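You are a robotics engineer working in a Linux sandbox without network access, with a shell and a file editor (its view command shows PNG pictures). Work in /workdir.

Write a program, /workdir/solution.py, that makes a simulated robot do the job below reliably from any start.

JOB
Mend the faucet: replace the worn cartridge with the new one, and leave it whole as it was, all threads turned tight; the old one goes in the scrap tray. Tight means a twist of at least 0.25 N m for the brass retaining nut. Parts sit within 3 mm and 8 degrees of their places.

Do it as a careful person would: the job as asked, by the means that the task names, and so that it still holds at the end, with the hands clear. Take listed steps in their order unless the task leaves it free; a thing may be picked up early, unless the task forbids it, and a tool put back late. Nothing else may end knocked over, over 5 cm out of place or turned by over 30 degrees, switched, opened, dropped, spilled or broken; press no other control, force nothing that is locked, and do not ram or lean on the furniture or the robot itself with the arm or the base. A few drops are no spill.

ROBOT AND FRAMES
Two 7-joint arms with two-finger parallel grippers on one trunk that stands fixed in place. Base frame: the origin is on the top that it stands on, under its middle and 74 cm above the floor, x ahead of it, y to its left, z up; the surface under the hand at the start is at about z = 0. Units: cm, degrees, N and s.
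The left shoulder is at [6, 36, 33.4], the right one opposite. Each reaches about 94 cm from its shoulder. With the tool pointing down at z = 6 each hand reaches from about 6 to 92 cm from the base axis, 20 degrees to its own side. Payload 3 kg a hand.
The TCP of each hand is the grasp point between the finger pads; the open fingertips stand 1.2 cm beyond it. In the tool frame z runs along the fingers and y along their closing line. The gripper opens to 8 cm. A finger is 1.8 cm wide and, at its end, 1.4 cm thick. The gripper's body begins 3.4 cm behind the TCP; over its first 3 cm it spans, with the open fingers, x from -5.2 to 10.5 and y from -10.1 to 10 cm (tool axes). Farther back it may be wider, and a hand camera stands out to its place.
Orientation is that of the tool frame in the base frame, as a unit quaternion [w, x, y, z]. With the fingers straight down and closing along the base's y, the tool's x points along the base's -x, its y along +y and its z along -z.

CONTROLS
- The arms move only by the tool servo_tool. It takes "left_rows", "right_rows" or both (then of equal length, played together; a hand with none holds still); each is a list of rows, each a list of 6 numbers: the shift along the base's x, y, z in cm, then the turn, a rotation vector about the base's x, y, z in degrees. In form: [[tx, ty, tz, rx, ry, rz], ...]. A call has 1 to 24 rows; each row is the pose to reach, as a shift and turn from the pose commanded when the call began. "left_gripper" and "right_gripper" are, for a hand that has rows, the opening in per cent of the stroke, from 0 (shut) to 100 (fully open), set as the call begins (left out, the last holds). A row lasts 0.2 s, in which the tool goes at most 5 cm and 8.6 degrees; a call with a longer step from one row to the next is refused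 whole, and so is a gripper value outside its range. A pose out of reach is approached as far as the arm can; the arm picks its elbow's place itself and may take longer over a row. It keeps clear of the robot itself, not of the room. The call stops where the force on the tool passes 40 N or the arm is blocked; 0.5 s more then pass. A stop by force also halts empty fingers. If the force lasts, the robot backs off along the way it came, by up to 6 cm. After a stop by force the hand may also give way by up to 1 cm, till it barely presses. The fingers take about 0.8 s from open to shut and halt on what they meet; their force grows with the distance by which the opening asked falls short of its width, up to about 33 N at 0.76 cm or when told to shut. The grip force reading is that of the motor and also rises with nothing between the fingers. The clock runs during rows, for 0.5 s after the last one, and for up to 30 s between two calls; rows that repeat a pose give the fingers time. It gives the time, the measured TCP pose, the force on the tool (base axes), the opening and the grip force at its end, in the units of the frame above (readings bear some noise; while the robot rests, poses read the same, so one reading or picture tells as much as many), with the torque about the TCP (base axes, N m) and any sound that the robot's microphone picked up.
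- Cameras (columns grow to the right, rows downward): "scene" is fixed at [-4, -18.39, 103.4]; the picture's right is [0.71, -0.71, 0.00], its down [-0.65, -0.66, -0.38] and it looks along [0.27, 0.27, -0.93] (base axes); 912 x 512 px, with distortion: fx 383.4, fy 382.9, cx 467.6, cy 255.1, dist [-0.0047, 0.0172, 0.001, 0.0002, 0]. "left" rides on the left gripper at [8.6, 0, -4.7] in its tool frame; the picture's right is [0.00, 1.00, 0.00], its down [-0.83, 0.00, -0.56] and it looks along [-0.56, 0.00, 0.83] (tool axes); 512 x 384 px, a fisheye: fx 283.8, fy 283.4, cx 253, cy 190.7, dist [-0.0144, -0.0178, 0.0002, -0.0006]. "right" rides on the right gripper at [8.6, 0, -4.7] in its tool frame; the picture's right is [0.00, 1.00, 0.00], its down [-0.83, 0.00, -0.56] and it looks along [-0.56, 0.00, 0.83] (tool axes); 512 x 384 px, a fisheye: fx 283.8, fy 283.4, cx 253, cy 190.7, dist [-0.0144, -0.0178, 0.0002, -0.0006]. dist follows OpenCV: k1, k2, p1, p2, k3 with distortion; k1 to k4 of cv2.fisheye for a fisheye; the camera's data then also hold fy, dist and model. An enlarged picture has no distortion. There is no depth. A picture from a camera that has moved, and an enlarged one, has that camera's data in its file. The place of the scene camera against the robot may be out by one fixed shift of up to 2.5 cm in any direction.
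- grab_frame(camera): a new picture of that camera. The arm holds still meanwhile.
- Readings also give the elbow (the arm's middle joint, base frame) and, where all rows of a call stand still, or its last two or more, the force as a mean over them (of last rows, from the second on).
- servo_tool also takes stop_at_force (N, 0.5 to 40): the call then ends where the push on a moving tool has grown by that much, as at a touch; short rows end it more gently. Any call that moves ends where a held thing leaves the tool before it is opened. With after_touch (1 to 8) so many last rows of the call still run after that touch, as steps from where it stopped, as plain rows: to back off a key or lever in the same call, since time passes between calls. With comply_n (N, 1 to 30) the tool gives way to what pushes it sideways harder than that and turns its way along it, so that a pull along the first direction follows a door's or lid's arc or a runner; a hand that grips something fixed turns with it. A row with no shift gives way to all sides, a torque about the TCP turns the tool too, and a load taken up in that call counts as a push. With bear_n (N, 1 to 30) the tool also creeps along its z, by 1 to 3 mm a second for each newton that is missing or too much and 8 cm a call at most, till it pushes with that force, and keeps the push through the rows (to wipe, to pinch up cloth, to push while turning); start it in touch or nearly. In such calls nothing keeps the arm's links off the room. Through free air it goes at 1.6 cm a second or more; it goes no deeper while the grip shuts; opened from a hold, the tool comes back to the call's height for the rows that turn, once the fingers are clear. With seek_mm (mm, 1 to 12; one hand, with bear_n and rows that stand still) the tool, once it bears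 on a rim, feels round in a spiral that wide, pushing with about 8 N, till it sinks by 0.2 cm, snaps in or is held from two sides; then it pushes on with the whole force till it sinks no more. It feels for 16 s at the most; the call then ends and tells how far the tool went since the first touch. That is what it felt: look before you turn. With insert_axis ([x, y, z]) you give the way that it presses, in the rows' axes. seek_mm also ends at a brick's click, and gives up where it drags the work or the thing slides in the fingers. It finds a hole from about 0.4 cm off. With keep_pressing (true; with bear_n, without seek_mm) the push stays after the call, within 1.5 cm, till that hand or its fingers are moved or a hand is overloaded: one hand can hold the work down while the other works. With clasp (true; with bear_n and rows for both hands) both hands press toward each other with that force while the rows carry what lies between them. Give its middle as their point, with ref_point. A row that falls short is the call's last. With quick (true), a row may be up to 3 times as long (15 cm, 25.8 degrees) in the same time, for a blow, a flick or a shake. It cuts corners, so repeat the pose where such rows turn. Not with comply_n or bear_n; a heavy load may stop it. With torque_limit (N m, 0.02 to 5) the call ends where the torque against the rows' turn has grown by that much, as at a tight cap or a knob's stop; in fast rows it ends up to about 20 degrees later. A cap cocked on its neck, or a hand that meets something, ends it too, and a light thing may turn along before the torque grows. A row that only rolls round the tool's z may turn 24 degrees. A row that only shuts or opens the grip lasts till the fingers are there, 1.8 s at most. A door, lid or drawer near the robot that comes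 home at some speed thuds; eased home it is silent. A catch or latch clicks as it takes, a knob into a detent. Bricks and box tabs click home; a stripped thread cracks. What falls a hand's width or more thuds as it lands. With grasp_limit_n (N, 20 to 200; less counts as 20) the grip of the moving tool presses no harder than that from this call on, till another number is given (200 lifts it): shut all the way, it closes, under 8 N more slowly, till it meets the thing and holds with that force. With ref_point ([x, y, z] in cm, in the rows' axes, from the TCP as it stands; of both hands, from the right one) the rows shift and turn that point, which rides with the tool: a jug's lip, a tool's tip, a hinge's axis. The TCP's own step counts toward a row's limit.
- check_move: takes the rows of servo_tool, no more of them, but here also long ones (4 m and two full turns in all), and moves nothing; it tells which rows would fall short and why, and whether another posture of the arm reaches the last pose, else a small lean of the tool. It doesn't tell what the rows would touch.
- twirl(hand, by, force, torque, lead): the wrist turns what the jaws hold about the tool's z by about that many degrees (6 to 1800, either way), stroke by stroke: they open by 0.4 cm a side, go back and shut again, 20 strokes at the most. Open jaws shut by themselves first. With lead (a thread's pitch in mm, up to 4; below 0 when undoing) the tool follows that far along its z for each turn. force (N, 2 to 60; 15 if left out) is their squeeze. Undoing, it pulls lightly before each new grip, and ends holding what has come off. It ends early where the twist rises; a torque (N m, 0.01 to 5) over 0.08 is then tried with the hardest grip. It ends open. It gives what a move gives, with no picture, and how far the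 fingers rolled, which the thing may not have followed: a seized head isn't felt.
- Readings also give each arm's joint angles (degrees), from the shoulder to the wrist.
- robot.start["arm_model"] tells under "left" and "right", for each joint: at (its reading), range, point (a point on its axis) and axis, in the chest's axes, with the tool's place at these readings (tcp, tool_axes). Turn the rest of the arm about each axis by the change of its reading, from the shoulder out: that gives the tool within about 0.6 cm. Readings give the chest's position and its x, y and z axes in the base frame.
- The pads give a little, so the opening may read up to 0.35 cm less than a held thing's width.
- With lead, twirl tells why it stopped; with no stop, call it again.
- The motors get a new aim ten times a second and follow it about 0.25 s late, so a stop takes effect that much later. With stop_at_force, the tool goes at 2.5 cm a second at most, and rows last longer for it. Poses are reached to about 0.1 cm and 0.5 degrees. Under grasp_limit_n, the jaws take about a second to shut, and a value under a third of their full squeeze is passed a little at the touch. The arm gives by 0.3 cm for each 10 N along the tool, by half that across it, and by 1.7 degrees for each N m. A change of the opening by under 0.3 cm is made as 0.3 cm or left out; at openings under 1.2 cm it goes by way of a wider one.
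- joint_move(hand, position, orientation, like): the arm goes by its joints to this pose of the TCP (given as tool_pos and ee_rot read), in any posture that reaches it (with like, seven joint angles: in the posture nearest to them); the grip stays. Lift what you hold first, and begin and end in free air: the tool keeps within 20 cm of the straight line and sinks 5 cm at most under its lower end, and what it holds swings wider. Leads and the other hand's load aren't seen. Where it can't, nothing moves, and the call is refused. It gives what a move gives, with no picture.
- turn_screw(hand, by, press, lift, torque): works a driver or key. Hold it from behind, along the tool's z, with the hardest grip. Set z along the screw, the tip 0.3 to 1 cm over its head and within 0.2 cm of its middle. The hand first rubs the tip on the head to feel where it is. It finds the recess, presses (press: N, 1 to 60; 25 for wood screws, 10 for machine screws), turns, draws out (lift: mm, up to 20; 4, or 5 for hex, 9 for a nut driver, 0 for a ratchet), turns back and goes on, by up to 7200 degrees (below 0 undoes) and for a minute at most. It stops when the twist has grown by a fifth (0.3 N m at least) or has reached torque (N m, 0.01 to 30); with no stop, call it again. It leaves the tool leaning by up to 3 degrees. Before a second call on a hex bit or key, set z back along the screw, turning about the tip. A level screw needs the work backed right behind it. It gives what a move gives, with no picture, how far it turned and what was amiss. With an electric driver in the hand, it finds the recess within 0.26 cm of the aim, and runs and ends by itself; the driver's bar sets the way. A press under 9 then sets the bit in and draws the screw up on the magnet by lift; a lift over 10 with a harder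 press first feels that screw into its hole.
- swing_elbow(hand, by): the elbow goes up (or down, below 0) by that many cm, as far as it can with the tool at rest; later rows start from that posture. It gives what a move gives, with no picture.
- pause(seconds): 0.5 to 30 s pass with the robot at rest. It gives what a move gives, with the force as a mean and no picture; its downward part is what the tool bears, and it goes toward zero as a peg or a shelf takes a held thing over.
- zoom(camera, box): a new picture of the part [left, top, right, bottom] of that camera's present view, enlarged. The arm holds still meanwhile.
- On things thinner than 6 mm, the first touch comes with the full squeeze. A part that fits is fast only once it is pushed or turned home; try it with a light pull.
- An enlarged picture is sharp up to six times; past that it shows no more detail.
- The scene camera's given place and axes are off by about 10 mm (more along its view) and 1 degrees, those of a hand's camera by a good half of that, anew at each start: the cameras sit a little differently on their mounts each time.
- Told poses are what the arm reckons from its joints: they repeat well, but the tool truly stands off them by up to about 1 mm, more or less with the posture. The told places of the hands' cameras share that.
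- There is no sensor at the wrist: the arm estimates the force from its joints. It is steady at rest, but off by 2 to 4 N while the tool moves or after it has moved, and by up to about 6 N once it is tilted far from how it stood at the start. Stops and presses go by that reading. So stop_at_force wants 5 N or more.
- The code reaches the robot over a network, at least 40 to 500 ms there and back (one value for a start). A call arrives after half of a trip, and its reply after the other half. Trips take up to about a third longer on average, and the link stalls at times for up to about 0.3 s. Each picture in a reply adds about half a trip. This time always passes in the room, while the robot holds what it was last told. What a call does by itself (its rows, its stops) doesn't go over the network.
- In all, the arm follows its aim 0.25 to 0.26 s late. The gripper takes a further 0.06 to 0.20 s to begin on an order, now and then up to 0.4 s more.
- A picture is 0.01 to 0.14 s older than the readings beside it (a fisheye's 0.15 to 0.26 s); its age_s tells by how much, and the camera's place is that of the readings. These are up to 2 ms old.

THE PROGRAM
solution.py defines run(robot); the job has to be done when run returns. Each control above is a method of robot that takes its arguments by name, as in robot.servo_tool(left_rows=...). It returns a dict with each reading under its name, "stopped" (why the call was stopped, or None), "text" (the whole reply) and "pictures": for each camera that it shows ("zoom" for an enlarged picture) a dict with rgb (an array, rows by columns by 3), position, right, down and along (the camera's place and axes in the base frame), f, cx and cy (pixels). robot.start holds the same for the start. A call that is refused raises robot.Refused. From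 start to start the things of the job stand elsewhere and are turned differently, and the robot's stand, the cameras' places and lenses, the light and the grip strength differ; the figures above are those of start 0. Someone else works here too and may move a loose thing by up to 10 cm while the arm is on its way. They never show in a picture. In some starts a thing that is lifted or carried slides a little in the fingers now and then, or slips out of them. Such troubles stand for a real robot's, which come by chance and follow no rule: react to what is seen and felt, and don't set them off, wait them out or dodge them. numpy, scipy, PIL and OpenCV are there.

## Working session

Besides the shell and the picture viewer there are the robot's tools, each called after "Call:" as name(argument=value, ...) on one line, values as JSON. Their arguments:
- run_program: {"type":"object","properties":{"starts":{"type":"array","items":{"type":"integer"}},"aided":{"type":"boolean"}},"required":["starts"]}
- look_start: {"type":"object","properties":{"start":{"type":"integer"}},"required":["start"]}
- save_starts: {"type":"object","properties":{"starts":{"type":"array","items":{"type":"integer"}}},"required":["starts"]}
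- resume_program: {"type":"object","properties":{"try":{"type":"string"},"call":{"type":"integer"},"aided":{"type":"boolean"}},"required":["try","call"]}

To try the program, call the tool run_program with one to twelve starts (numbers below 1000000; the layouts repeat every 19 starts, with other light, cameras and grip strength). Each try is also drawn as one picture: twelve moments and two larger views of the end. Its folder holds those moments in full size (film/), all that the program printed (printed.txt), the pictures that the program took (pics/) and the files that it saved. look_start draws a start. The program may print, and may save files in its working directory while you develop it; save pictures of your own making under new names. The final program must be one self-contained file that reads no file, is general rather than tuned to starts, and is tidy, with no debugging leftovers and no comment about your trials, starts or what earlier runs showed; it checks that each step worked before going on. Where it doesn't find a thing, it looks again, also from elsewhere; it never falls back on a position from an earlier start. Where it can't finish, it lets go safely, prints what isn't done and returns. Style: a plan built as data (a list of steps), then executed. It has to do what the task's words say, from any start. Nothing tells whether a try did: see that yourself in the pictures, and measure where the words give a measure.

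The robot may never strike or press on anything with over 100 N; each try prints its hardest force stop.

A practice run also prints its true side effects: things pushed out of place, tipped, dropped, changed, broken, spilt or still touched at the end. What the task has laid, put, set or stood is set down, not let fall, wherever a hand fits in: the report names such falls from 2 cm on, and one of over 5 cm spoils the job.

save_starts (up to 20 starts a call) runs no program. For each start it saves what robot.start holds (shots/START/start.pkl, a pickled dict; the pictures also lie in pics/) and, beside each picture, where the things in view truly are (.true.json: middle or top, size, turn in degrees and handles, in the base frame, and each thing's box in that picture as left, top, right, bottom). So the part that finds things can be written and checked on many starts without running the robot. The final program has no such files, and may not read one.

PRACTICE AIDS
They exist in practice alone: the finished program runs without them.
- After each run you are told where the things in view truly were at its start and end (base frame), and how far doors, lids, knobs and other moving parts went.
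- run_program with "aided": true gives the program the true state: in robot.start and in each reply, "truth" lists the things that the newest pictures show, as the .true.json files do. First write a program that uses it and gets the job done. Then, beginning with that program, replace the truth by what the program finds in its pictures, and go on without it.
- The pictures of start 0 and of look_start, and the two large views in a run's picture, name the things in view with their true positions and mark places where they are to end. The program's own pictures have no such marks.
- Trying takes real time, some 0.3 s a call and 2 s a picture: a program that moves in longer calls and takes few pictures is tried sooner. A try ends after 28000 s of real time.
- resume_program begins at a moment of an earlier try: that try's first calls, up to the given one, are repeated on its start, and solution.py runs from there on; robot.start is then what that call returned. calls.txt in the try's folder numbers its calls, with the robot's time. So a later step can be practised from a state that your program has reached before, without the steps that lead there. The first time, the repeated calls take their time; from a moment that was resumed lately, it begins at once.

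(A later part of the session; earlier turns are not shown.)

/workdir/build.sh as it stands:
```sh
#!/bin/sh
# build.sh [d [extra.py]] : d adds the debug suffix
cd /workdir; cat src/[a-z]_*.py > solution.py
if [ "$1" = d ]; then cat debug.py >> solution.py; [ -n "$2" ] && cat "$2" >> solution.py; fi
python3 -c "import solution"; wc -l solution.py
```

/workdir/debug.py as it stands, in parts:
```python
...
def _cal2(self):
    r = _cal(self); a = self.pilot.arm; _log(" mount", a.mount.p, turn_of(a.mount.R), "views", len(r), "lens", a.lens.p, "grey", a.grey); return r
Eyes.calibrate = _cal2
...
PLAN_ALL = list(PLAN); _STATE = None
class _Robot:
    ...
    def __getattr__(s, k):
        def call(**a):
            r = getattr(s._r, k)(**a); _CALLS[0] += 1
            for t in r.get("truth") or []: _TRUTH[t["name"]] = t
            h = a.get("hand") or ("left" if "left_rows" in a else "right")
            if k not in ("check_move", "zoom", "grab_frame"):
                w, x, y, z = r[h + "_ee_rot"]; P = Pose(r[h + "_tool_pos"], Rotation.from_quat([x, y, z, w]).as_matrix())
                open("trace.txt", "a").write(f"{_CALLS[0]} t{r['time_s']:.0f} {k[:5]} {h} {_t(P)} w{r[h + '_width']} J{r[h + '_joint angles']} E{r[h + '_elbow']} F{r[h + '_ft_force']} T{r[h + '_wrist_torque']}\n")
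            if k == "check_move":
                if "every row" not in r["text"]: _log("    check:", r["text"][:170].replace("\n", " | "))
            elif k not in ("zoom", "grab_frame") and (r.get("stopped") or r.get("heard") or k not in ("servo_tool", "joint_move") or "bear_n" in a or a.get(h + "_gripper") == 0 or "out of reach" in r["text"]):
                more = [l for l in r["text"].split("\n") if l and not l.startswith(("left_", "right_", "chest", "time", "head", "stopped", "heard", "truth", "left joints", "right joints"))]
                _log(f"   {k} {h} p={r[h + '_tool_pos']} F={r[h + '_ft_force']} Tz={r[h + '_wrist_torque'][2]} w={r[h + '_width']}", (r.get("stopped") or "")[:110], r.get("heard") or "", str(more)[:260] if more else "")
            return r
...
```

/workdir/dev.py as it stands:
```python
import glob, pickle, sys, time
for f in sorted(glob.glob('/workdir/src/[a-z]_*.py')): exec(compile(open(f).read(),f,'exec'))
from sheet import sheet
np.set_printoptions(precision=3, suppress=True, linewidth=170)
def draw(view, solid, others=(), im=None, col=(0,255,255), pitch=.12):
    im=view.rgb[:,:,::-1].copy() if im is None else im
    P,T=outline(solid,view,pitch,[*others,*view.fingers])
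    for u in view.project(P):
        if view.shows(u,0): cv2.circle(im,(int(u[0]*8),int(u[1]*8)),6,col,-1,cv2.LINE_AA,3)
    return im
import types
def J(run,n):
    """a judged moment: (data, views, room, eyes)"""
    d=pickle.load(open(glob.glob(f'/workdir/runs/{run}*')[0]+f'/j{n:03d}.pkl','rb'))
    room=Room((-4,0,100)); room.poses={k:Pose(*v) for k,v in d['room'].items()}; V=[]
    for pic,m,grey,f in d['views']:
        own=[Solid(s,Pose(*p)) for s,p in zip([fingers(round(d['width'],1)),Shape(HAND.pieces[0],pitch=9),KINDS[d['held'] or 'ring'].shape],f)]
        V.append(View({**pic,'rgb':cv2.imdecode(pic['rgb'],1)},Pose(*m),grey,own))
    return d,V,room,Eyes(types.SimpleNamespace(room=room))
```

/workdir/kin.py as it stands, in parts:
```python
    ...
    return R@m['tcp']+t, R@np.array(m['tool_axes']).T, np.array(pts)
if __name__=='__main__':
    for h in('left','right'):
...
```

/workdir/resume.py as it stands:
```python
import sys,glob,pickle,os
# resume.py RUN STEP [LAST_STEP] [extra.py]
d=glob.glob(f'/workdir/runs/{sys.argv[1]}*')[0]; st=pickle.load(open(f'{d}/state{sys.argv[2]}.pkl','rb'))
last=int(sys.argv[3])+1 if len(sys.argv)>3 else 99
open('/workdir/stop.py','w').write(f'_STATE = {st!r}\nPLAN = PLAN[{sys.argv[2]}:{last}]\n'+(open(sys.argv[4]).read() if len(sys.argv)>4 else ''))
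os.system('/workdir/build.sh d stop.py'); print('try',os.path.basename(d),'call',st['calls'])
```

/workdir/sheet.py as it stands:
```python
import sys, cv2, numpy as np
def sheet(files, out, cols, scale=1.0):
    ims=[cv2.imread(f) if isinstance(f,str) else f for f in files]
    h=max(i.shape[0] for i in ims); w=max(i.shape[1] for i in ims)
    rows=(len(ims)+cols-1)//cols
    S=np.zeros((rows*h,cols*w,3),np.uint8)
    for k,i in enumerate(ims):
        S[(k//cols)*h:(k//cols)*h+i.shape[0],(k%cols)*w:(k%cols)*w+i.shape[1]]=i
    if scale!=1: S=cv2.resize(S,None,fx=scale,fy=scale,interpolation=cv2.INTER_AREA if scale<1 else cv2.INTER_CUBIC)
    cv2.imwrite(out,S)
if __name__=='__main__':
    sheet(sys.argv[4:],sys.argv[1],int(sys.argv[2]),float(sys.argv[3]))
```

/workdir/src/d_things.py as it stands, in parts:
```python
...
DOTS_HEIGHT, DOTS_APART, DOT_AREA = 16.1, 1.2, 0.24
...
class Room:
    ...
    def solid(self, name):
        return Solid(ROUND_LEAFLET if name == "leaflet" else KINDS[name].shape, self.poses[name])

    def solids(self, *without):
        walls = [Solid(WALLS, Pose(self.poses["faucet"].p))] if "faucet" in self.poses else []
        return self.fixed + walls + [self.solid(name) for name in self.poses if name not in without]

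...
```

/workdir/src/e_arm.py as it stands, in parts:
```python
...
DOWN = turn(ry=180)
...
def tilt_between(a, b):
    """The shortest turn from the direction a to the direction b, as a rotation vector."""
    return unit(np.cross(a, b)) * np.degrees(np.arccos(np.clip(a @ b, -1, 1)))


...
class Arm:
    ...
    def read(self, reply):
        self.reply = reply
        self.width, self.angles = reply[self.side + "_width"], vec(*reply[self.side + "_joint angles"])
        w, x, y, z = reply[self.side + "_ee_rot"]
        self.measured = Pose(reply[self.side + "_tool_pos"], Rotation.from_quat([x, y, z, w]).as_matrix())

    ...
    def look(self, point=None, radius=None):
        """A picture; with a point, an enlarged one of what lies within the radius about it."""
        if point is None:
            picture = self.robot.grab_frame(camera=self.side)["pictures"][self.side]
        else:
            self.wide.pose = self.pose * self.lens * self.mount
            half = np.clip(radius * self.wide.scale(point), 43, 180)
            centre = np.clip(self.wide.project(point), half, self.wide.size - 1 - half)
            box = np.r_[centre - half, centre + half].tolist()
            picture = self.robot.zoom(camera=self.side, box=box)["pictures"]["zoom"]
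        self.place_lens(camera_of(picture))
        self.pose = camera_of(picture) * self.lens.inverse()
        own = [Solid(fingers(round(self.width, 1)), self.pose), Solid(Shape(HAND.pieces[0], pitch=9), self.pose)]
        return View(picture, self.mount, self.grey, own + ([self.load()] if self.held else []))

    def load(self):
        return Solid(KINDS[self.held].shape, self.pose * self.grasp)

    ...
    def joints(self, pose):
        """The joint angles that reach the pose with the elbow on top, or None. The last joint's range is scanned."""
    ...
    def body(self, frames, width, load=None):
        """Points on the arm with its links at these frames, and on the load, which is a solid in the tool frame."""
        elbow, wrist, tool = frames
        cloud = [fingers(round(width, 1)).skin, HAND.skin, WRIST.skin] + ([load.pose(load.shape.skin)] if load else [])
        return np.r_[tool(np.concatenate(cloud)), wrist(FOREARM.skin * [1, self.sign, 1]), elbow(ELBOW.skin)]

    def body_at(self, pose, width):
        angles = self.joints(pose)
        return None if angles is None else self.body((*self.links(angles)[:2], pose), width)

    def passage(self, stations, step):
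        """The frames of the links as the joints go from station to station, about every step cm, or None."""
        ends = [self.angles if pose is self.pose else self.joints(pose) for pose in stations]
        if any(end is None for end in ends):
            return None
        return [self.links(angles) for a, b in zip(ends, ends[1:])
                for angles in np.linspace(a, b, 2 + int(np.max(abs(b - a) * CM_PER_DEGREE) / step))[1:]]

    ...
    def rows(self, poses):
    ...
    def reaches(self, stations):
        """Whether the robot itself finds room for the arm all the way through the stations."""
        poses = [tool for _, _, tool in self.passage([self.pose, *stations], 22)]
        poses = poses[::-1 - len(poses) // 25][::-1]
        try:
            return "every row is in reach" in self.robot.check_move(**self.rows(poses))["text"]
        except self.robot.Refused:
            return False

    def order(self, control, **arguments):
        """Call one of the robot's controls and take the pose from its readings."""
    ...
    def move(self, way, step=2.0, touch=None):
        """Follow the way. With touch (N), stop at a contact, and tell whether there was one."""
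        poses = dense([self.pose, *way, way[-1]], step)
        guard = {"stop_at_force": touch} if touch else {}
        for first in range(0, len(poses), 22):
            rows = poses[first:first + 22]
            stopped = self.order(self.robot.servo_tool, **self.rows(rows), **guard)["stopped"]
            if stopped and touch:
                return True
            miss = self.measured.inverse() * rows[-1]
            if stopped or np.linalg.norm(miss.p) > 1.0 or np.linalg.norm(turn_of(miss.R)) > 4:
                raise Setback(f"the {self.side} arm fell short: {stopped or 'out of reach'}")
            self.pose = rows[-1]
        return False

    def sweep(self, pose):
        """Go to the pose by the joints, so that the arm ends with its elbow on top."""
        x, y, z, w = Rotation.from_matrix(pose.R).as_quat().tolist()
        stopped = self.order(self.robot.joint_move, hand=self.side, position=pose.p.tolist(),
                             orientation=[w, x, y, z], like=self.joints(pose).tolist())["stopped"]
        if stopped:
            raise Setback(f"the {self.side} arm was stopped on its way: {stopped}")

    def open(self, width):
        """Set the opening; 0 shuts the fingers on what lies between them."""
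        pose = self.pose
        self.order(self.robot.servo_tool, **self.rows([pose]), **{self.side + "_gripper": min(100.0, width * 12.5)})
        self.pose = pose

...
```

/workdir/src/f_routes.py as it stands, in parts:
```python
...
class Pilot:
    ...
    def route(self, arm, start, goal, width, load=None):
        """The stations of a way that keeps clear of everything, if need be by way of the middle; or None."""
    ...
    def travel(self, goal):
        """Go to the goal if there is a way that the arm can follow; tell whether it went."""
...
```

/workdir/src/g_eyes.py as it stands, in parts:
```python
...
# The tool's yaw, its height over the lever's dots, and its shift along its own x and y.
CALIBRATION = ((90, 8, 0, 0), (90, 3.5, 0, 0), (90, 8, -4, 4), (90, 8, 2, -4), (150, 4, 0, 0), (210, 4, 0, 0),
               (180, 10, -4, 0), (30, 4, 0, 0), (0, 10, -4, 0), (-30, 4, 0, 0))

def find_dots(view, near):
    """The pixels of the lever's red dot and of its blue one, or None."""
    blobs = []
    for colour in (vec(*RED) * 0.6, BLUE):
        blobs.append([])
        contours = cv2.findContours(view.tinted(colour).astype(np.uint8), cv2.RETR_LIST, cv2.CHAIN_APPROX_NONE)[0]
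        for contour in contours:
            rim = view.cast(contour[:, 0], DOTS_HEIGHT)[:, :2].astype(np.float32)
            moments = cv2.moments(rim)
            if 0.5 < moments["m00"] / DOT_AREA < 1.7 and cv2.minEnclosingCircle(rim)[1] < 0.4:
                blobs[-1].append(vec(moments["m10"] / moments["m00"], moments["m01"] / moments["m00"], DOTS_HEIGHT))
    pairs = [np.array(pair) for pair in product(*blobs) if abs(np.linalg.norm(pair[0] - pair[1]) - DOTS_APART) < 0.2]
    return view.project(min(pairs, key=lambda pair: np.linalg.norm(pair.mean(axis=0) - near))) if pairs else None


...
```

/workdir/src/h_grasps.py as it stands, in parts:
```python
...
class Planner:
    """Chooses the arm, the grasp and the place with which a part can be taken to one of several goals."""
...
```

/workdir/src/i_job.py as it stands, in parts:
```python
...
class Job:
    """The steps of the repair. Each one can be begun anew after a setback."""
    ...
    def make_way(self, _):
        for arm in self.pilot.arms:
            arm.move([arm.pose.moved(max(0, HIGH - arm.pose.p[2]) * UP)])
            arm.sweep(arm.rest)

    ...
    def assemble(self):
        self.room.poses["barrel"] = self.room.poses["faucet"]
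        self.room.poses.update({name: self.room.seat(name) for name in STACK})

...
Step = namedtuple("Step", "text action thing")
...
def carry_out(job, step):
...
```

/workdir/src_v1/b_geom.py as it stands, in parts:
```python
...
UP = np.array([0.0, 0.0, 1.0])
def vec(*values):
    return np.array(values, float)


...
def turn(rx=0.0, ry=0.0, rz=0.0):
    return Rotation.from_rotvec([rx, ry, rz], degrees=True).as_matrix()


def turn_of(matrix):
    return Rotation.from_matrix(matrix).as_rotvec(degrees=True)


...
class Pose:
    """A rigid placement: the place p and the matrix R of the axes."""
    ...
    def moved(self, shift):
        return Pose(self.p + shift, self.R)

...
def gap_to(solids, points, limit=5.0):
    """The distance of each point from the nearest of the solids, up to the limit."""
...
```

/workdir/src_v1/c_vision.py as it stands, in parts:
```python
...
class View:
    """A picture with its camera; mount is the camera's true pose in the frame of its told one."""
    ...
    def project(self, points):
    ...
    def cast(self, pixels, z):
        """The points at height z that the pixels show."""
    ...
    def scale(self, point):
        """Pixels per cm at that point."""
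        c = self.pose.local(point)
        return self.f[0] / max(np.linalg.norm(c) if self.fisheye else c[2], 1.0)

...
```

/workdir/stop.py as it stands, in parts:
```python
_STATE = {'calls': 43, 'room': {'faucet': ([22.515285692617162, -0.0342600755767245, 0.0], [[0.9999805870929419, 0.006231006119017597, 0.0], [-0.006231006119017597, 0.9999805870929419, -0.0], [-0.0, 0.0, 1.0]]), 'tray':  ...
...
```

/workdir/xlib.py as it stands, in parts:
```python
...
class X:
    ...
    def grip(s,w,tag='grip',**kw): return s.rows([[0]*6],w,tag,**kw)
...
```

Call:
resume_program(try="024_start3", call=43, aided=true)

```text
start 3: the program ran to its end; ended at 270 s after 297 calls; force stops 0; side effects: none; picture: runs/025_start3/film.png
truly, at the start (base frame, cm): cartridge middle [18.7, -14.3, 3.4], turned -109.0 degrees; faucet lever middle [19.2, 0.0, 14.8], turned -90.0 degrees; trim dome middle [22.5, 0.0, 11.9], turned -90.0 degrees; scrap tray top [22.5, 20.0, 0.4], turned -90.0 degrees; leaflet middle [50.2, 6.5, 13.3], turned -102.0 degrees
truly, at the end (base frame, cm): cartridge middle [18.7, -14.3, 3.4], turned -109.0 degrees; faucet lever middle [19.2, 0.0, 14.8], turned -90.0 degrees; trim dome middle [22.5, 0.0, 11.9], turned -90.0 degrees; scrap tray top [22.5, 20.0, 0.4], turned -90.0 degrees; scrap tray middle [22.5, 20.0, 1.5], turned -90.0 degrees; leaflet middle [50.2, 6.5, 13.3], turned -102.0 degrees
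[46 125s] STEP 17 collect
no dots [19.12  2.06 21.04]
no dots [20.19  1.98 42.39]
The faucet is mended.
[340 692s] end
```

```bash
cd /workdir && cat > t1.py <<'E'
from dev import *
D=pickle.load(open(glob.glob('runs/025*/calib.pkl')[0],'rb'))
for side in('right','left'):
    S=[d for d in D if d['side']==side]; V=[View({**d['pic'],'rgb':np.zeros((512,512,3))}) for d in S]
    near=vec(22.4,0,16.1)
    def misses(v,prior=0):
        dots=v[6:12].reshape(2,3); e=[]
        for view,d in zip(V,S):
            view.pose=view.told*Pose(v[:3],turn(*v[3:6])); e.append((view.project(dots)-d['dots']).ravel()/view.scale(near))
        return np.concatenate(e+[[prior*(dots[:,2].mean()-16.1)]])
    for prior in (0,100):
        r=least_squares(misses,np.r_[np.zeros(6),near+[0,.6,0],near-[0,.6,0]],args=(prior,))
        print(side,prior,r.x,'rms',r.fun.std(),'apart',np.linalg.norm(r.x[6:9]-r.x[9:12]))
    res=r.fun[:-1].reshape(-1,4)
    for d,e,view in zip(S,res,V):
        T=Pose(*d['tool']); 
        print(f"{d['q']} dist {np.linalg.norm(view.pose.p-near):.0f} lean {180-T.lean:.0f} age {d['pic'].get('age_s')} res {(e[:2]+e[2:])/2} world {view.pose.R[:,:2]@((e[:2]+e[2:])/2)}")
E
python3 t1.py | cut -c1-170
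```

```text
right 0 [-0.012 -0.289  0.125 -0.1   -0.142  0.13  22.423  0.564 16.161 22.421 -0.638 16.159] rms 0.034683437899647486 apart 1.2018125919445382
right 100 [-0.008 -0.318  0.177 -0.087 -0.162  0.155 22.422  0.566 16.101 22.419 -0.636 16.099] rms 0.03523476368520948 apart 1.2016155284292231
[ 52.6 -19.9  -0.3 141.6   0.2  58.3 102.1] dist 21 lean 1 age 0.208 res [-0.022  0.012] world [-0.011 -0.022  0.007]
[ 40.1 -34.6  -0.4 146.4  16.9  67.6  77.4] dist 29 lean 16 age 0.201 res [0.018 0.   ] world [0.013 0.013 0.001]
[ 62.  -19.3   2.9 138.8   2.8  70.6 101.7] dist 22 lean 10 age 0.188 res [0.002 0.006] world [ 0.006 -0.001  0.003]
[ 59.4 -13.6   2.1 156.6   1.2  37.2  92.6] dist 10 lean 0 age 0.189 res [0.01  0.011] world [0.013 0.004 0.006]
[ 61.1 -12.9   0.5 158.6  26.5  27.5  64.7] dist 11 lean 15 age 0.179 res [0.007 0.025] world [ 0.023 -0.006  0.011]
[ 61.8 -12.5   3.4 155.7   1.5  36.7  84.3] dist 12 lean 0 age 0.205 res [-0.011 -0.034] world [-0.031 -0.    -0.019]
[ 48.3 -10.7   1.5 153.4  41.9  43.2  31.3] dist 12 lean 27 age 0.201 res [-0.031  0.028] world [ 0.017 -0.038 -0.002]
[ 62.3 -13.8   2.7 145.2   0.6  48.7  73. ] dist 17 lean 0 age 0.182 res [0.013 0.054] world [0.046 0.007 0.03 ]
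[ 66.3 -12.8   1.1 151.4  -6.9  40.9  74.8] dist 13 lean 5 age 0.206 res [ 0.025 -0.038] world [-0.029  0.026 -0.025]
[ 66.6  -9.1  -3.2 152.   -0.8  37.1  60.4] dist 10 lean 0 age 0.186 res [0.006 0.001] world [0.001 0.006 0.001]
[ 62.6 -33.7  -1.7 152.8  -1.1  60.7  52.1] dist 23 lean 0 age 0.179 res [-0.003  0.011] world [ 0.01  -0.002  0.006]
[ 65.3 -16.4   1.5 147.8   0.5  48.8  50.9] dist 17 lean 0 age 0.191 res [-0.04  -0.011] world [ 0.002 -0.041 -0.006]
[ 61.9 -11.8   1.5 154.8   0.5  37.   35.6] dist 11 lean 0 age 0.184 res [ 0.03  -0.011] world [-0.022  0.023 -0.006]
[ 61.2  -5.5   0.4 141.6  -0.4  55.1  28.4] dist 12 lean 11 age 0.186 res [0.007 0.022] world [0.012 0.018 0.008]
[ 73.8 -21.4   2.5 130.9   1.   70.4  36.5] dist 31 lean 0 age 0.179 res [ 0.062 -0.035] world [-0.062  0.03  -0.02 ]
[ 55.2  -3.6  -2.4 124.6   3.1  77.9   6.3] dist 22 lean 19 age 0.179 res [-0.005  0.024] world [0.02  0.013 0.006]
[ 66.  -16.8   2.4 155.1   0.8  41.7  16.6] dist 14 lean 0 age 0.21 res [0.003 0.028] world [0.012 0.02  0.016]
[ 65.5  -8.8   0.7 151.6   0.2  37.1   8.6] dist 10 lean 0 age 0.208 res [-0.006 -0.073] world [-0.027 -0.054 -0.041]
[ 60.2 -24.2  -1.  145.4  -0.5  58.7  -3.8] dist 22 lean 0 age 0.197 res [ 0.015 -0.038] world [-0.027 -0.021 -0.022]
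[ 62.1  -7.3   2.5 149.8   0.4  37.6  -4.9] dist 10 lean 0 age 0.183 res [-0.003  0.034] world [0.013 0.025 0.019]
[ 62.2 -18.5   2.  150.    0.9  48.3 -11.5] dist 16 lean 0 age 0.184 res [-0.005 -0.039] world [-0.003 -0.033 -0.022]
[ 62.9 -11.8   2.4 154.8   0.8  36.9 -16.1] dist 11 lean 0 age 0.179 res [ 0.001 -0.007] world [-0.002 -0.005 -0.004]
[ 63.2 -12.7   1.4 155.8   0.5  36.8 -23. ] dist 12 lean 0 age 0.203 res [ 0.02  -0.035] world [-0.021 -0.027 -0.02 ]
[ 72.7 -16.    1.  147.5   0.3  48.4 -19.3] dist 16 lean 0 age 0.191 res [-0.065  0.022] world [0.064 0.021 0.013]
[ 40.3 -50.5  -0.4 158.   28.9  69.7 -68.6] dist 30 lean 28 age 0.197 res [-0.002 -0.03 ] world [ 0.001 -0.015 -0.026]
[ 61.4 -12.6   1.8 156.1  15.1  35.5 -53.9] dist 12 lean 9 age 0.202 res [-0.021 -0.027] world [ 0.024 -0.015 -0.02 ]
[ 63.3 -15.1   1.6 153.4   0.8  41.5 -46.6] dist 14 lean 0 age 0.197 res [-0.028  0.009] world [0.024 0.016 0.005]
[ 62.9 -10.6   3.  120.3   0.6  70.2 -50.9] dist 29 lean 0 age 0.185 res [ 0.03  -0.057] world [-0.006 -0.055 -0.032]
[ 59.4 -33.3   0.5 151.4  17.1  64.9 -70.8] dist 22 lean 15 age 0.18 res [0.013 0.001] world [-0.011 -0.007  0.002]
[ 64.4 -14.1   1.6 157.2   0.5  36.9 -63.2] dist 12 lean 0 age 0.18 res [ 0.021 -0.022] world [-0.005 -0.027 -0.013]
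[ 65.1 -15.9   0.9 154.3   0.3  41.6 -68.9] dist 13 lean 0 age 0.187 res [0.001 0.006] world [-0.004  0.003  0.003]
[ 64.1 -30.3   1.  138.4   0.9  71.7 -81.9] dist 30 lean 0 age 0.183 res [-0.076  0.224] world [-0.113  0.166  0.125]
[  56.2  -57.7   -0.4  157.5   21.    73.9 -101.3] dist 29 lean 22 age 0.2 res [-0.004 -0.002] world [ 0.003  0.003 -0.001]
[ 62.7 -17.1   0.8 155.6   0.3  41.6 -95.3] dist 15 lean 0 age 0.185 res [ 0.023 -0.025] world [ 0.011 -0.029 -0.014]
[ 69.9 -20.    1.3 151.3   0.3  48.6 -93.7] dist 15 lean 0 age 0.196 res [-0.017  0.01 ] world [-0.003  0.019  0.006]
[ 70.9 -31.5   0.4 160.6   0.1  50.8 -99.3] dist 16 lean 0 age 0.184 res [0.004 0.025] world [-0.021 -0.     0.014]
[  67.6  -23.9    0.6  145.1    0.2   59.  -108.3] dist 22 lean 0 age 0.193 res [0.029 0.008] world [-0.008 -0.029  0.004]
[  68.5  -13.     0.6  151.5    0.4   41.5 -113.8] dist 13 lean 1 age 0.182 res [-0.014 -0.009] world [ 0.007  0.014 -0.005]
[  69.1  -28.8   -0.1  158.6   -0.1   50.2 -119.1] dist 15 lean 0 age 0.19 res [-0.    -0.003] world [ 0.003  0.    -0.002]
[  71.1  -54.5   -0.4  153.2   -0.2   81.  -123.5] dist 30 lean 0 age 0.201 res [-0.01  -0.091] world [ 0.07   0.028 -0.051]
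[ 72.  -19.8   1.8 160.8 -41.8  37.6 -93. ] dist 14 lean 26 age 0.206 res [-0.012  0.027] world [-0.029  0.004  0.003]
[  66.6  -12.9   -0.2  156.     0.    36.9 -139.8] dist 11 lean 0 age 0.208 res [-0.   -0.01] world [ 0.008  0.004 -0.006]
[  67.9  -18.3   -0.1  156.6   -0.1   41.6 -143.9] dist 13 lean 0 age 0.192 res [ 0.023 -0.004] world [ 0.015 -0.017 -0.002]
[  69.1  -16.1   -0.6  159.2   -0.4   36.9 -149.5] dist 10 lean 0 age 0.183 res [ 0.017 -0.003] world [ 0.012 -0.012 -0.002]
[  64.3  -12.7    0.5  155.7    0.3   37.  -159.6] dist 12 lean 0 age 0.185 res [ 0.01  -0.003] world [ 0.009 -0.006 -0.001]
[  64.9  -16.9   -0.3  155.4   -0.1   41.4 -165.3] dist 13 lean 0 age 0.202 res [-0.014  0.021] world [-0.022 -0.004  0.012]
left 0 [-0.033  0.51   0.877  0.892  0.062 -0.314 22.43   0.757 16.019 22.429 -0.445 16.017] rms 0.035461170630005145 apart 1.2018400960086943
left 100 [-0.023  0.55   0.806  0.872  0.031 -0.307 22.432  0.756 16.1   22.43  -0.446 16.1  ] rms 0.03621115749333736 apart 1.2021292491876212
[ 52.8 -15.8   3.5 152.4  13.6  54.2  96.8] dist 11 lean 14 age 0.256 res [-0.037 -0.011] world [ 0.02  -0.031 -0.013]
[ 48.5 -23.1  -0.5 146.    8.9  59.7  87.5] dist 20 lean 8 age 0.244 res [ 0.002 -0.001] world [-0.002  0.001 -0.   ]
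[ 50.9   1.8   0.4 136.1  16.9  63.   79. ] dist 11 lean 25 age 0.238 res [ 0.016 -0.   ] world [-0.009  0.012  0.005]
[ 55.1 -17.3   2.5 139.1   0.9  58.2  89.3] dist 21 lean 1 age 0.247 res [ 0.155 -0.056] world [-0.123  0.106 -0.032]
[ 55.1 -35.6   1.6 154.2   1.2  61.4  82.2] dist 21 lean 1 age 0.256 res [-0.002  0.001] world [ 0.001 -0.001  0.001]
[ 68.  -22.8  -0.7 153.6  -0.4  49.5  88.1] dist 17 lean 0 age 0.248 res [ 0.054 -0.025] world [-0.039  0.044 -0.014]
[ 64.8  -4.3  -0.2 143.3  -8.9  55.8  84.6] dist 9 lean 16 age 0.244 res [-0.    0.03] world [0.024 0.001 0.018]
[ 66.4 -14.5  -1.3 157.5  -0.4  36.8  73.9] dist 11 lean 0 age 0.232 res [ 0.008 -0.006] world [-0.006  0.007 -0.004]
[ 63.4 -13.5   1.  156.5   0.6  37.   66. ] dist 11 lean 1 age 0.246 res [ 0.007 -0.006] world [-0.005  0.007 -0.003]
[ 63.6 -14.1   0.1 152.5   0.2  41.5  59.8] dist 12 lean 0 age 0.259 res [ 0.032 -0.03 ] world [-0.023  0.033 -0.017]
[ 65.7 -22.    2.3 153.    0.7  48.9  57.6] dist 17 lean 1 age 0.237 res [-0.029  0.025] world [ 0.016 -0.032  0.014]
[ 63.5 -17.4  -2.  148.8  -0.6  48.9  46.2] dist 15 lean 0 age 0.231 res [-0.001  0.002] world [ 0.002 -0.001  0.001]
[ 64.4  -9.4  -0.8 152.   -0.2  37.6  42.4] dist 10 lean 0 age 0.259 res [0.009 0.016] world [0.016 0.003 0.009]
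[ 66.3 -11.8   0.8 150.1   0.2  41.9  39.7] dist 12 lean 1 age 0.23 res [ 0.003 -0.006] world [-0.004  0.005 -0.004]
[ 67.1 -12.3   0.7 150.8   0.2  41.8  34.1] dist 13 lean 0 age 0.248 res [-0.019 -0.049] world [-0.044  0.007 -0.027]
[ 68.1 -13.3   2.5 156.9 -36.5  38.   60.8] dist 10 lean 22 age 0.236 res [0.041 0.035] world [0.038 0.012 0.037]
[ 67.2   1.5  -4.1 133.6  -3.7  62.2  19.8] dist 11 lean 18 age 0.244 res [-0.011 -0.018] world [-0.019  0.005 -0.007]
[ 61.4 -13.6  -0.4 135.5  -0.1  57.9   9.9] dist 21 lean 0 age 0.246 res [0.027 0.09 ] world [ 0.068 -0.041  0.05 ]
[ 66.2 -13.5   3.1 152.2 -15.1  41.7  23.3] dist 12 lean 11 age 0.252 res [ 0.005 -0.023] world [-0.004  0.019 -0.012]
[ 63.2  -8.2   2.4 150.9   0.6  37.5   2. ] dist 9 lean 0 age 0.228 res [ 0.004 -0.012] world [-0.001  0.01  -0.006]
[ 64.1 -18.8   2.8 150.1   1.1  48.6  -3.2] dist 16 lean 0 age 0.256 res [-0.028  0.052] world [-0.01  -0.051  0.029]
[ 63.1 -16.1   2.4 125.9   0.7  69.9 -10. ] dist 28 lean 0 age 0.259 res [-0.002  0.01 ] world [ 0.001 -0.009  0.006]
[ 61.3  -7.6   3.  150.2   0.4  37.4 -17.2] dist 10 lean 1 age 0.256 res [-0.015  0.022] world [-0.012 -0.021  0.012]
[ 60.5 -12.3   1.9 143.8   0.4  48.4 -24.7] dist 15 lean 0 age 0.244 res [-0.02   0.031] world [-0.018 -0.027  0.017]
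[ 67.  -34.3   2.2 153.3   1.3  60.7 -24.7] dist 23 lean 0 age 0.254 res [-0.02   0.056] world [-0.023 -0.046  0.031]
[ 68.4 -25.8   2.5 146.8   1.2  59.2 -28.8] dist 21 lean 0 age 0.252 res [0.005 0.013] world [ 0.003 -0.012  0.007]
[ 64.8  -7.7   1.3 145.2  -5.3  46.1 -35.1] dist 12 lean 5 age 0.254 res [-0.018 -0.061] world [-0.003  0.057 -0.029]
[ 65.9 -21.7  -0.6 152.8  -0.6  48.9 -45.1] dist 17 lean 0 age 0.229 res [0.01  0.017] world [ 0.005 -0.017  0.009]
[ 70.3  -6.4   3.1 147.4 -26.6  53.1 -24.8] dist 12 lean 24 age 0.23 res [ 0.011 -0.019] world [ 0.019  0.011 -0.002]
[ 50.2 -28.9   0.3 137.9  20.6  74.8 -78.3] dist 29 lean 20 age 0.256 res [0.043 0.065] world [ 0.019 -0.062  0.044]
[ 63.4 -14.9   1.7 158.    0.9  37.1 -64.4] dist 12 lean 0 age 0.237 res [-0.017 -0.022] world [-0.002  0.025 -0.012]
[ 70.  -15.8   1.7 154.2   0.3  41.6 -63.5] dist 11 lean 0 age 0.258 res [0.04  0.021] world [ 0.016 -0.04   0.011]
[ 67.6 -10.4  -2.6 153.3  -0.8  37.1 -75.1] dist 11 lean 1 age 0.236 res [-0.004 -0.048] world [ 0.028  0.029 -0.026]
[ 62.1 -13.5   0.8 150.3   8.9  50.1 -89.8] dist 13 lean 9 age 0.241 res [-0.002  0.004] world [-0.004  0.     0.003]
[ 68.7 -16.7   1.1 155.1   0.3  41.6 -83. ] dist 11 lean 0 age 0.232 res [-0.036 -0.014] world [-0.007  0.037 -0.007]
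[ 67.4 -11.6  -2.2 154.5  -0.5  37.4 -93. ] dist 11 lean 0 age 0.233 res [-0.068  0.003] world [-0.028  0.063  0.002]
[ 68.  -20.   -1.9 151.3  -0.7  48.6 -97.7] dist 16 lean 0 age 0.229 res [-0.012  0.033] world [-0.03   0.004  0.018]
[  68.1  -10.3   -3.2  153.1   -1.2   37.  -104.4] dist 12 lean 0 age 0.247 res [0.044 0.048] world [-0.032 -0.051  0.026]
[  69.6  -10.8   -2.3  153.8   -1.    36.8 -108.1] dist 11 lean 0 age 0.241 res [-0.01  0.01] world [-0.009  0.01   0.005]
[  65.9  -15.6    0.9  137.4    0.6   58.1 -115.9] dist 23 lean 0 age 0.235 res [-0.027  0.023] world [-0.018  0.028  0.013]
[  70.6  -31.7    0.8  151.5    0.2   60.1 -117.1] dist 21 lean 0 age 0.234 res [-0.005  0.032] world [-0.026  0.009  0.018]
[  66.4  -15.3   -0.1  158.4   -0.1   36.9 -127.8] dist 10 lean 0 age 0.26 res [ 0.003 -0.016] world [ 0.012 -0.006 -0.009]
[  68.1  -12.8    0.5  155.9    0.    36.9 -131.5] dist 10 lean 0 age 0.25 res [-0.002 -0.005] world [ 0.005  0.001 -0.003]
[  64.6  -16.8    0.8  162.4  -21.1   27.5 -122.8] dist 11 lean 13 age 0.259 res [-0.008 -0.037] world [ 0.035 -0.007 -0.012]
[  64.7  -33.4    0.1  140.6   -0.1   72.7 -147.3] dist 29 lean 0 age 0.238 res [-0.121 -0.093] world [ 0.131  0.062 -0.051]
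[  65.5  -16.4   -1.   159.6   -0.6   36.8 -152.9] dist 10 lean 0 age 0.258 res [-0.002 -0.022] world [ 0.016 -0.01  -0.012]
[  62.   -33.2   -1.1  140.6   -0.6   72.4 -162.7] dist 29 lean 0 age 0.232 res [ 0.014 -0.083] world [ 0.04  -0.058 -0.046]
[  65.7  -13.4    2.1  156.4    0.8   37.4 -163. ] dist 10 lean 0 age 0.243 res [-0.012  0.024] world [-0.003  0.023  0.013]
```

```bash
cd /workdir && cat > x1.py <<'E'
def _collect(job,_):
    np.set_printoptions(precision=3)
    near=job.room.poses["faucet"].p+DOTS_HEIGHT*UP
    arm=job.arm; arm.mount=Pose([-0.012,-0.289,0.125],turn(-0.1,-0.142,0.13))
    for yaw,h in ((90,20),(150,4),(150,22),(30,20),(0,6),(180,20)):
        R=turn(rz=yaw)@DOWN; pose=Pose(near+R@vec(-3,0,-h),R); job.pilot.travel(pose); print('target',pose.p,'measured',arm.measured.p)
        for k in range(4):
            if k==3: job.robot.pause(seconds=1)
            view=arm.look(near,2.5); dots=find_dots(view,near)
            print('  ',arm.pose.p,turn_of(arm.pose.R@R.T),view.cast(dots,16.16).mean(0),view.picture['age_s'],view.picture['along'])
PLAN=[Step('collect',_collect,None)]; PLAN_ALL+=PLAN
E
python3 resume.py 024 3 3 x1.py
```

```text
1559 solution.py
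try 024_start3 call 43
```

Call:
resume_program(try="024_start3", call=43)

```text
start 3: the program ran to its end; ended at 110 s after 45 calls; force stops 0; side effects: none; picture: runs/026_start3/film.png
truly, at the start (base frame, cm): cartridge middle [18.7, -14.3, 3.4], turned -109.0 degrees; faucet lever middle [19.2, 0.0, 14.8], turned -90.0 degrees; trim dome middle [22.5, 0.0, 11.9], turned -90.0 degrees; scrap tray top [22.5, 20.0, 0.4], turned -90.0 degrees; leaflet middle [50.2, 6.5, 13.3], turned -102.0 degrees
truly, at the end (base frame, cm): cartridge middle [18.7, -14.3, 3.4], turned -109.0 degrees; faucet lever middle [19.2, 0.0, 14.8], turned -90.0 degrees; trim dome middle [22.5, 0.0, 11.9], turned -90.0 degrees; scrap tray top [22.5, 20.0, 0.4], turned -90.0 degrees; scrap tray middle [22.5, 20.0, 1.5], turned -90.0 degrees; leaflet middle [50.2, 6.5, 13.3], turned -102.0 degrees
9.934  1.451 20.092] [ 0.118 -0.192 -0.162] [22.439 -0.04  16.16 ] 0.211 [-0.483  0.285 -0.828]
[59 36s]    pause right p=[19.95, 1.49, 20.1] F=[1.1, -0.1, -0.1] Tz=0.08 w=7.99   
   [19.935  1.453 20.092] [ 0.119 -0.189 -0.16 ] [22.439 -0.036 16.16 ] 0.21 [-0.483  0.285 -0.828]
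target [19.917  1.466 38.1  ] measured [19.92  1.45 38.05]
   [19.905  1.417 38.062] [ 0.132 -0.182 -0.172] [22.425 -0.044 16.16 ] 0.187 [-0.483  0.285 -0.828]
   [19.915  1.425 38.07 ] [ 0.118 -0.184 -0.158] [22.446 -0.013 16.16 ] 0.179 [-0.483  0.285 -0.828]
   [19.914  1.425 38.069] [ 0.112 -0.18  -0.156] [22.436 -0.012 16.16 ] 0.203 [-0.483  0.285 -0.828]
[66 50s]    pause right p=[19.92, 1.45, 38.07] F=[0.2, -0.4, -0.4] Tz=-0.23 w=7.99   
   [19.914  1.425 38.059] [ 0.117 -0.181 -0.156] [22.435 -0.016 16.16 ] 0.183 [-0.483  0.285 -0.828]
target [25.113  1.466 36.1  ] measured [25.1   1.46 36.08]
   [25.102  1.429 36.079] [ 0.06   0.149 -0.022] [22.408 -0.031 16.16 ] 0.186 [ 0.485  0.281 -0.828]
   [25.1    1.435 36.088] [0.058 0.145 0.011] [22.42  -0.017 16.16 ] 0.21 [ 0.485  0.281 -0.828]
   [25.099  1.436 36.088] [0.063 0.147 0.015] [22.419 -0.017 16.16 ] 0.202 [ 0.485  0.281 -0.828]
[73 66s]    pause right p=[25.09, 1.47, 36.09] F=[0.3, 0.6, 0.3] Tz=-0.18 w=7.99   
   [25.099  1.437 36.088] [0.063 0.147 0.012] [22.418 -0.017 16.16 ] 0.182 [ 0.485  0.281 -0.828]
target [25.515 -0.034 22.1  ] measured [25.51 -0.01 22.13]
   [25.533 -0.078 22.122] [-0.056  0.002 -0.127] [22.404 -0.039 16.16 ] 0.183 [ 0.562 -0.003 -0.827]
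   [25.532 -0.079 22.124] [-0.055 -0.006 -0.089] [22.399 -0.024 16.16 ] 0.207 [ 0.562 -0.002 -0.827]
   [25.532 -0.076 22.124] [-0.054 -0.006 -0.088] [22.394 -0.027 16.16 ] 0.196 [ 0.562 -0.002 -0.827]
[80 79s]    pause right p=[25.52, -0.02, 22.13] F=[0.2, -1.2, 0.2] Tz=-0.08 w=7.99   
   [25.53  -0.076 22.124] [-0.058 -0.001 -0.093] [22.393 -0.03  16.16 ] 0.198 [ 0.562 -0.002 -0.827]
target [19.515 -0.034 36.1  ] measured [19.45 -0.06 36.11]
   [19.461 -0.105 36.106] [ 0.2    0.216 -0.268] [22.42  -0.018 16.16 ] 0.201 [-0.565  0.006 -0.825]
   [19.471 -0.102 36.096] [ 0.189  0.216 -0.285] [22.429 -0.003 16.16 ] 0.183 [-0.565  0.006 -0.825]
   [19.47  -0.1   36.097] [ 0.184  0.216 -0.291] [22.428  0.    16.16 ] 0.184 [-0.565  0.006 -0.825]
[87 98s]    pause right p=[19.46, -0.06, 36.1] F=[-0.3, -0.4, 1.2] Tz=-0.17 w=7.99   
   [19.471 -0.109 36.097] [ 0.192  0.214 -0.292] [22.432 -0.008 16.16 ] 0.197 [-0.565  0.006 -0.825]
The faucet is mended.
[88 100s] end
```

```bash
cd /workdir && cat > t1.py <<'E'
from dev import *
D=pickle.load(open(glob.glob('runs/025*/calib.pkl')[0],'rb'))
R=[d for d in D if d['side']=='right'];L=[d for d in D if d['side']=='left']
ims=[]
for d in (R[31],R[39],L[3],L[44]):
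    im=cv2.imdecode(d['pic']['rgb'],1)[:,:,::-1].copy()
    for u in d['dots']: cv2.drawMarker(im,tuple(int(round(x)) for x in u),(0,255,0),0,12)
    c=d['dots'].mean(0).astype(int); ims.append(cv2.resize(im[max(0,c[1]-110):c[1]+110,max(0,c[0]-110):c[0]+110],(380,380)))
cv2.imwrite('v/a.png',np.hstack(ims))
E
python3 t1.py
```

```text
(no output)
```

View /workdir/v/a.png

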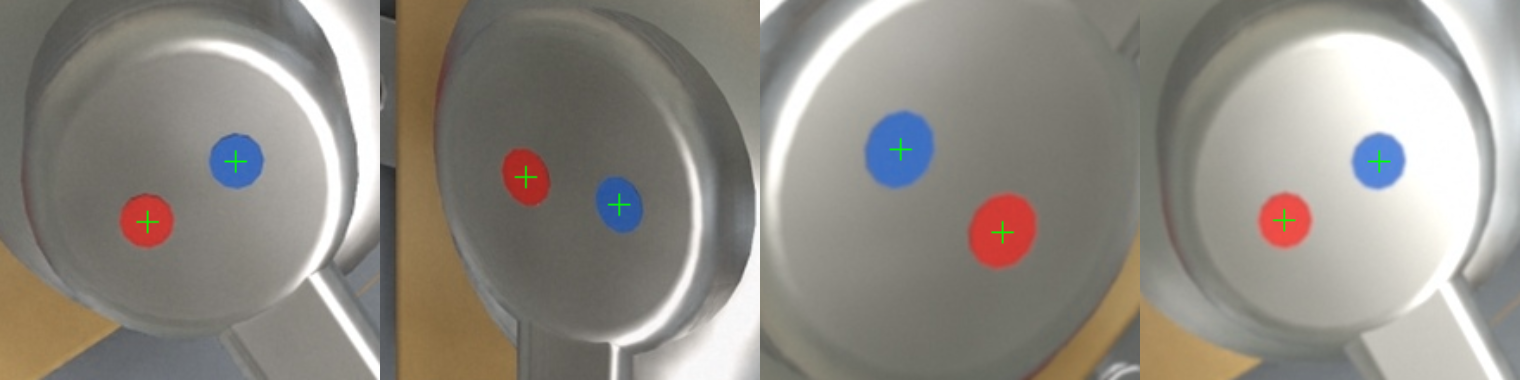

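```bash
cd /workdir && python3 - <<'E'
s=open('src/e_arm.py').read()
s=s.replace('''        """A picture; with a point, an enlarged one of what lies within the radius about it."""
''','''        """A picture, once the arm has settled; with a point, an enlarged one of what lies within the radius about it."""
        self.order(self.robot.pause, seconds=0.5)
''')
open('src/e_arm.py','w').write(s)
s=open('src/g_eyes.py').read()
a=s.index('CALIBRATION = ('); b=s.index('def find_dots')
s=s[:a]+'''CALIBRATION = ((90, 9, -4, 4), (90, 9, 2, -4), (90, 3.5, 0, 0), (150, 4, 0, 0), (210, 4, 0, 0), (190, 18, -3, 0),
               (90, 18, 0, 0), (-10, 18, -3, 0), (-30, 4, 0, 0), (30, 4, 0, 0))


'''+s[b:]
s=s.replace('''"views", len(r)''','')
open('src/g_eyes.py','w').write(s)
s=open('debug.py').read()
s=s.replace('k not in ("servo_tool", "joint_move") or','k not in ("servo_tool", "joint_move", "pause") or')
s=s.replace('''            if k not in ("check_move", "zoom", "grab_frame"):''','''            if k not in ("check_move", "zoom", "grab_frame", "pause"):''')
open('debug.py','w').write(s)
E
cat > x1.py <<'E'
_STATE["arms"]=[(([-0.008,-0.318,0.177],turn(-0.087,-0.162,0.155)),*_STATE["arms"][0][1:]),(([-0.023,0.55,0.806],turn(0.872,0.031,-0.307)),*_STATE["arms"][1][1:])]
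E
python3 resume.py 024 9 16 x1.py
```

```text
1550 solution.py
try 024_start3 call 175
```

Call:
resume_program(try="024_start3", call=175, aided=true)

```text
start 3: the program ran to its end; ended at 344 s after 3 calls; force stops 0; side effects: none; picture: runs/027_start3/film.png
truly, at the start (base frame, cm): cartridge middle [18.7, -14.3, 3.4], turned -109.0 degrees; faucet lever middle [19.2, 0.0, 14.8], turned -90.0 degrees; trim dome middle [22.5, 0.0, 11.9], turned -90.0 degrees; scrap tray top [22.5, 20.0, 0.4], turned -90.0 degrees; leaflet middle [50.2, 6.5, 13.3], turned -102.0 degrees
truly, at the end (base frame, cm): cartridge middle [18.7, -14.3, 3.4], turned -109.0 degrees; pressure ring middle [33.1, -25.1, 0.5], turned 1.0 degrees; faucet lever middle [35.3, 7.5, 1.1], turned 44.0 degrees; brass retaining nut middle [22.9, -25.2, 1.3], turned 180.0 degrees; trim dome middle [33.1, 17.4, 1.6], turned -45.0 degrees; worn cartridge middle [22.3, 0.0, 11.9], turned -90.0 degrees; leaflet middle [50.2, 6.5, 13.3], turned -102.0 degrees
[178 499s] STEP 9 put the worn cartridge in the tray
put the worn cartridge in the tray: the left arm finds no way back
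put the worn cartridge in the tray: the left arm finds no way back
put the worn cartridge in the tray: the left arm finds no way back
Not done: put the worn cartridge in the tray; put in the new cartridge; put on the ring; put on the nut; tighten the nut; snap on the dome; put on the lever; take the hands away
[178 511s] end
```

```bash
cd /workdir; cut -c1-330 runs/027*/printed.txt
```

```text
[178 499s] STEP 9 put the worn cartridge in the tray
put the worn cartridge in the tray: the left arm finds no way back
put the worn cartridge in the tray: the left arm finds no way back
put the worn cartridge in the tray: the left arm finds no way back
Not done: put the worn cartridge in the tray; put in the new cartridge; put on the ring; put on the nut; tighten the nut; snap on the dome; put on the lever; take the hands away
[178 511s] end
```

```bash
cd /workdir && cat > mock.py <<'E'
"""kinematic stand-in for the robot and the eyes: tests the planning only"""
from dev import *
import json
class Refused(Exception): pass
class Mock:
    Refused=Refused
    def __init__(s,n):
        s.start=pickle.load(open(f'/workdir/shots/{n}/start.pkl','rb')); s.r={k:v for k,v in s.start.items() if k!='pictures'}; s.calls=0; s.time=0; s.job=None
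    def arm(s,h): return next(a for a in s.job.pilot.arms if a.side==h)
    def put(s,h,P):
        a=s.arm(h); q=a.joints(P); x,y,z,w=Rotation.from_matrix(P.R).as_quat(); s.calls+=1
        if q is None: print('   MOCK: out of reach',h,P.p); q=a.angles
        s.time+=.8+abs(q-a.angles).max()/35
        s.r={**s.r,h+'_tool_pos':P.p.tolist(),h+'_ee_rot':[w,x,y,z],h+'_joint angles':q.tolist(),'stopped':None,'text':'','heard':None}
        return s.r
    def servo_tool(s,**a):
        h='left' if 'left_rows' in a else 'right'; rows=a[h+'_rows']; arm=s.arm(h); row=vec(*rows[-1]); P=Pose(arm.pose.p+row[:3],turn(*row[3:])@arm.pose.R); stopped=None
        if 'stop_at_force' in a and a['stop_at_force']<7: P=P.moved(.45*UP); stopped='touch'
        r=s.put(h,P)
        if h+'_gripper' in a: r[h+'_width']=max(a[h+'_gripper']/12.5,arm.gripped or 0) if a[h+'_gripper']==0 else a[h+'_gripper']/12.5
        r['stopped']=stopped; r['heard']='snap'
        return r
    def joint_move(s,hand,position,orientation,like):
        w,x,y,z=orientation; return s.put(hand,Pose(position,Rotation.from_quat([x,y,z,w]).as_matrix()))
    def pause(s,seconds): return s.r
    def check_move(s,**a): s.calls+=1; return {'text':'every row is in reach'}
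    def twirl(s,hand,by,**a): return {**s.r,'stopped':'it has come off its thread' if by<0 else 'it is tight'}
def truth(n):
    T={}
    for f in glob.glob(f'/workdir/shots/{n}/pics/*.true.json'):
        d=json.load(open(f))
        for t in (d if isinstance(d,list) else d.get('things',d.get('truth',[]))): T[t['name']]=t
    return T
def setup(n):
    rob=Mock(n); job=Job(rob); rob.job=job; T=truth(n); R=job.room
    F=vec(*T['trim dome']['centre'])*[1,1,0]
    R.poses['faucet']=Pose(F); R.poses['tray']=Pose(F+[0,20,0]); job.assemble(); R.poses['lever']*=Pose(R=turn(ry=-4))
    t=T['leaflet']; R.poses['leaflet']=Pose(vec(*t['centre'])*[1,1,0],turn(rz=t['yaw']+90))
    t=T['cartridge']; R.poses['new cartridge']=Pose(vec(*t['centre'])*[1,1,0],turn(rz=t['yaw']+90))
    job.eyes.check=lambda *a,**k:True; job.eyes.measure_load=lambda guide=None:R.poses.get(guide)
    job.make_way(None)
    return rob,job
def _t(pose): return f"{pose.p.round(1)} y{Pose(R=turn(*-tilt_between(-UP, pose.R[:, 2])) @ pose.R @ DOWN).yaw:.0f} l{180 - pose.lean:.0f}"
_tr=Planner.transfer
def _tr2(self,name,goals,*a):
    t0=time.time(); t=_tr(self,name,goals,*a); print(f"  {name} {time.time()-t0:.1f}s",t and f"{t.arm.side} w{t.grip.width} {_t(t.pick)} -> {_t(t.place)}"); return t
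Planner.transfer=_tr2
if __name__=='__main__':
    for n in map(int,sys.argv[1:]):
        rob,job=setup(n); print('LAYOUT',n,job.room.poses['faucet'].p,job.room.poses['new cartridge'].p,round(job.room.poses['new cartridge'].yaw)); job.pilot.arm=job.pilot.arms[1]
        for step in PLAN[5:]:
            if not carry_out(job,step): print('  FAILED',step.text); break
        print('  calls',rob.calls,'time',round(rob.time),flush=True)
E
cat shots/3/pics/000_scene.true.json | head -c 600; cat > t1.py <<'E'
from mock import *
rob,job=setup(3); st=pickle.load(open(glob.glob('runs/024*/state9.pkl')[0],'rb')); job.room.poses={k:Pose(*v) for k,v in st['room'].items()}
P=job.pilot; a=P.arm=P.arms[1]; a.sweep(Pose((33.07,-25,5.4),turn(rz=-105)@DOWN)); a.width=5.1
def parts(pts): return {n:round(gap_to([s],pts,9).min(),1) for n,s in [('nb',P.neighbour[a])]+[(f'fix{i}',s) for i,s in enumerate(job.room.solids()[:5])]+[(k,job.room.solid(k)) for k in job.room.poses] if gap_to([s],pts,9).min()<3}
print(parts(a.body_at(a.pose,5.1)),parts(a.body_at(a.rest,5.1)))
print(P.route(a,a.pose,a.rest,5.1))
E
python3 t1.py
```

```text
{"time_s": 0.0, "things": [{"name": "cartridge", "centre": [18.7, -14.3, 3.4], "size": [3.5, 3.9, 6.8], "yaw": -109.0, "tilt": 0, "foot_top_z": [0.0, 6.8], "box": [522, 307, 538, 324]}, {"name": "faucet lever", "centre": [19.2, 0.0, 14.8], "size": [3.8, 10.4, 2.2], "yaw": -90.0, "tilt": 4, "foot_top_z": [13.3, 16.3], "box": [458, 286, 478, 336]}, {"name": "trim dome", "centre": [22.5, 0.0, 11.9], "size": [6.2, 5.9, 3.1], "yaw": -90.0, "tilt": 0, "foot_top_z": [10.4, 13.5], "box": [452, 285, 481, 315]}, {"name": "scrap tray", "top": [22.5, 20.0, 0.4], "size": [11.0, 9.0], "yaw": -90.0}, {"name"{'faucet': np.float64(0.4)} {}
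None
```

```bash
cd /workdir && tail -2 runs/024*/trace.txt; cat >> t1.py <<'E'
mid=Pose(job.room.poses["faucet"].p + vec(4, 0, 28), turn(rz=90 * a.sign) @ DOWN)
for s,g in((a.pose,mid),(mid,a.rest)):
  for h in (28,32,38):
    fr=a.passage([s.moved(max(0,h-s.p[2])*UP),g.moved(max(0,h-g.p[2])*UP)],2); print(h,fr and parts(np.concatenate([a.body(l,5.1) for l in fr])))
E
python3 t1.py
```

```text
173 t340 servo left [ 33.07 -24.99   1.4 ] y-105 l1 w5.14 J[66.3, 47.9, -0.2, 96.1, -0.5, 36.7, -38.7] E[17.71, 9.51, 48.52] F[-1.5, -3.4, 3.2] T[0.35, -0.18, 0.13]
174 t342 servo left [ 33.01 -24.89   7.45] y-105 l1 w5.14 J[65.9, 40.6, 0.3, 98.8, -1.0, 41.3, -38.5] E[16.91, 11.49, 52.0] F[-0.7, -1.4, 0.8] T[0.08, -0.22, -0.08]
{'faucet': np.float64(0.4)} {}
None
28 {'nb': np.float64(-1.3)}
32 {'nb': np.float64(-2.3)}
38 {'nb': np.float64(-3.5)}
28 {}
32 {}
38 {}
```

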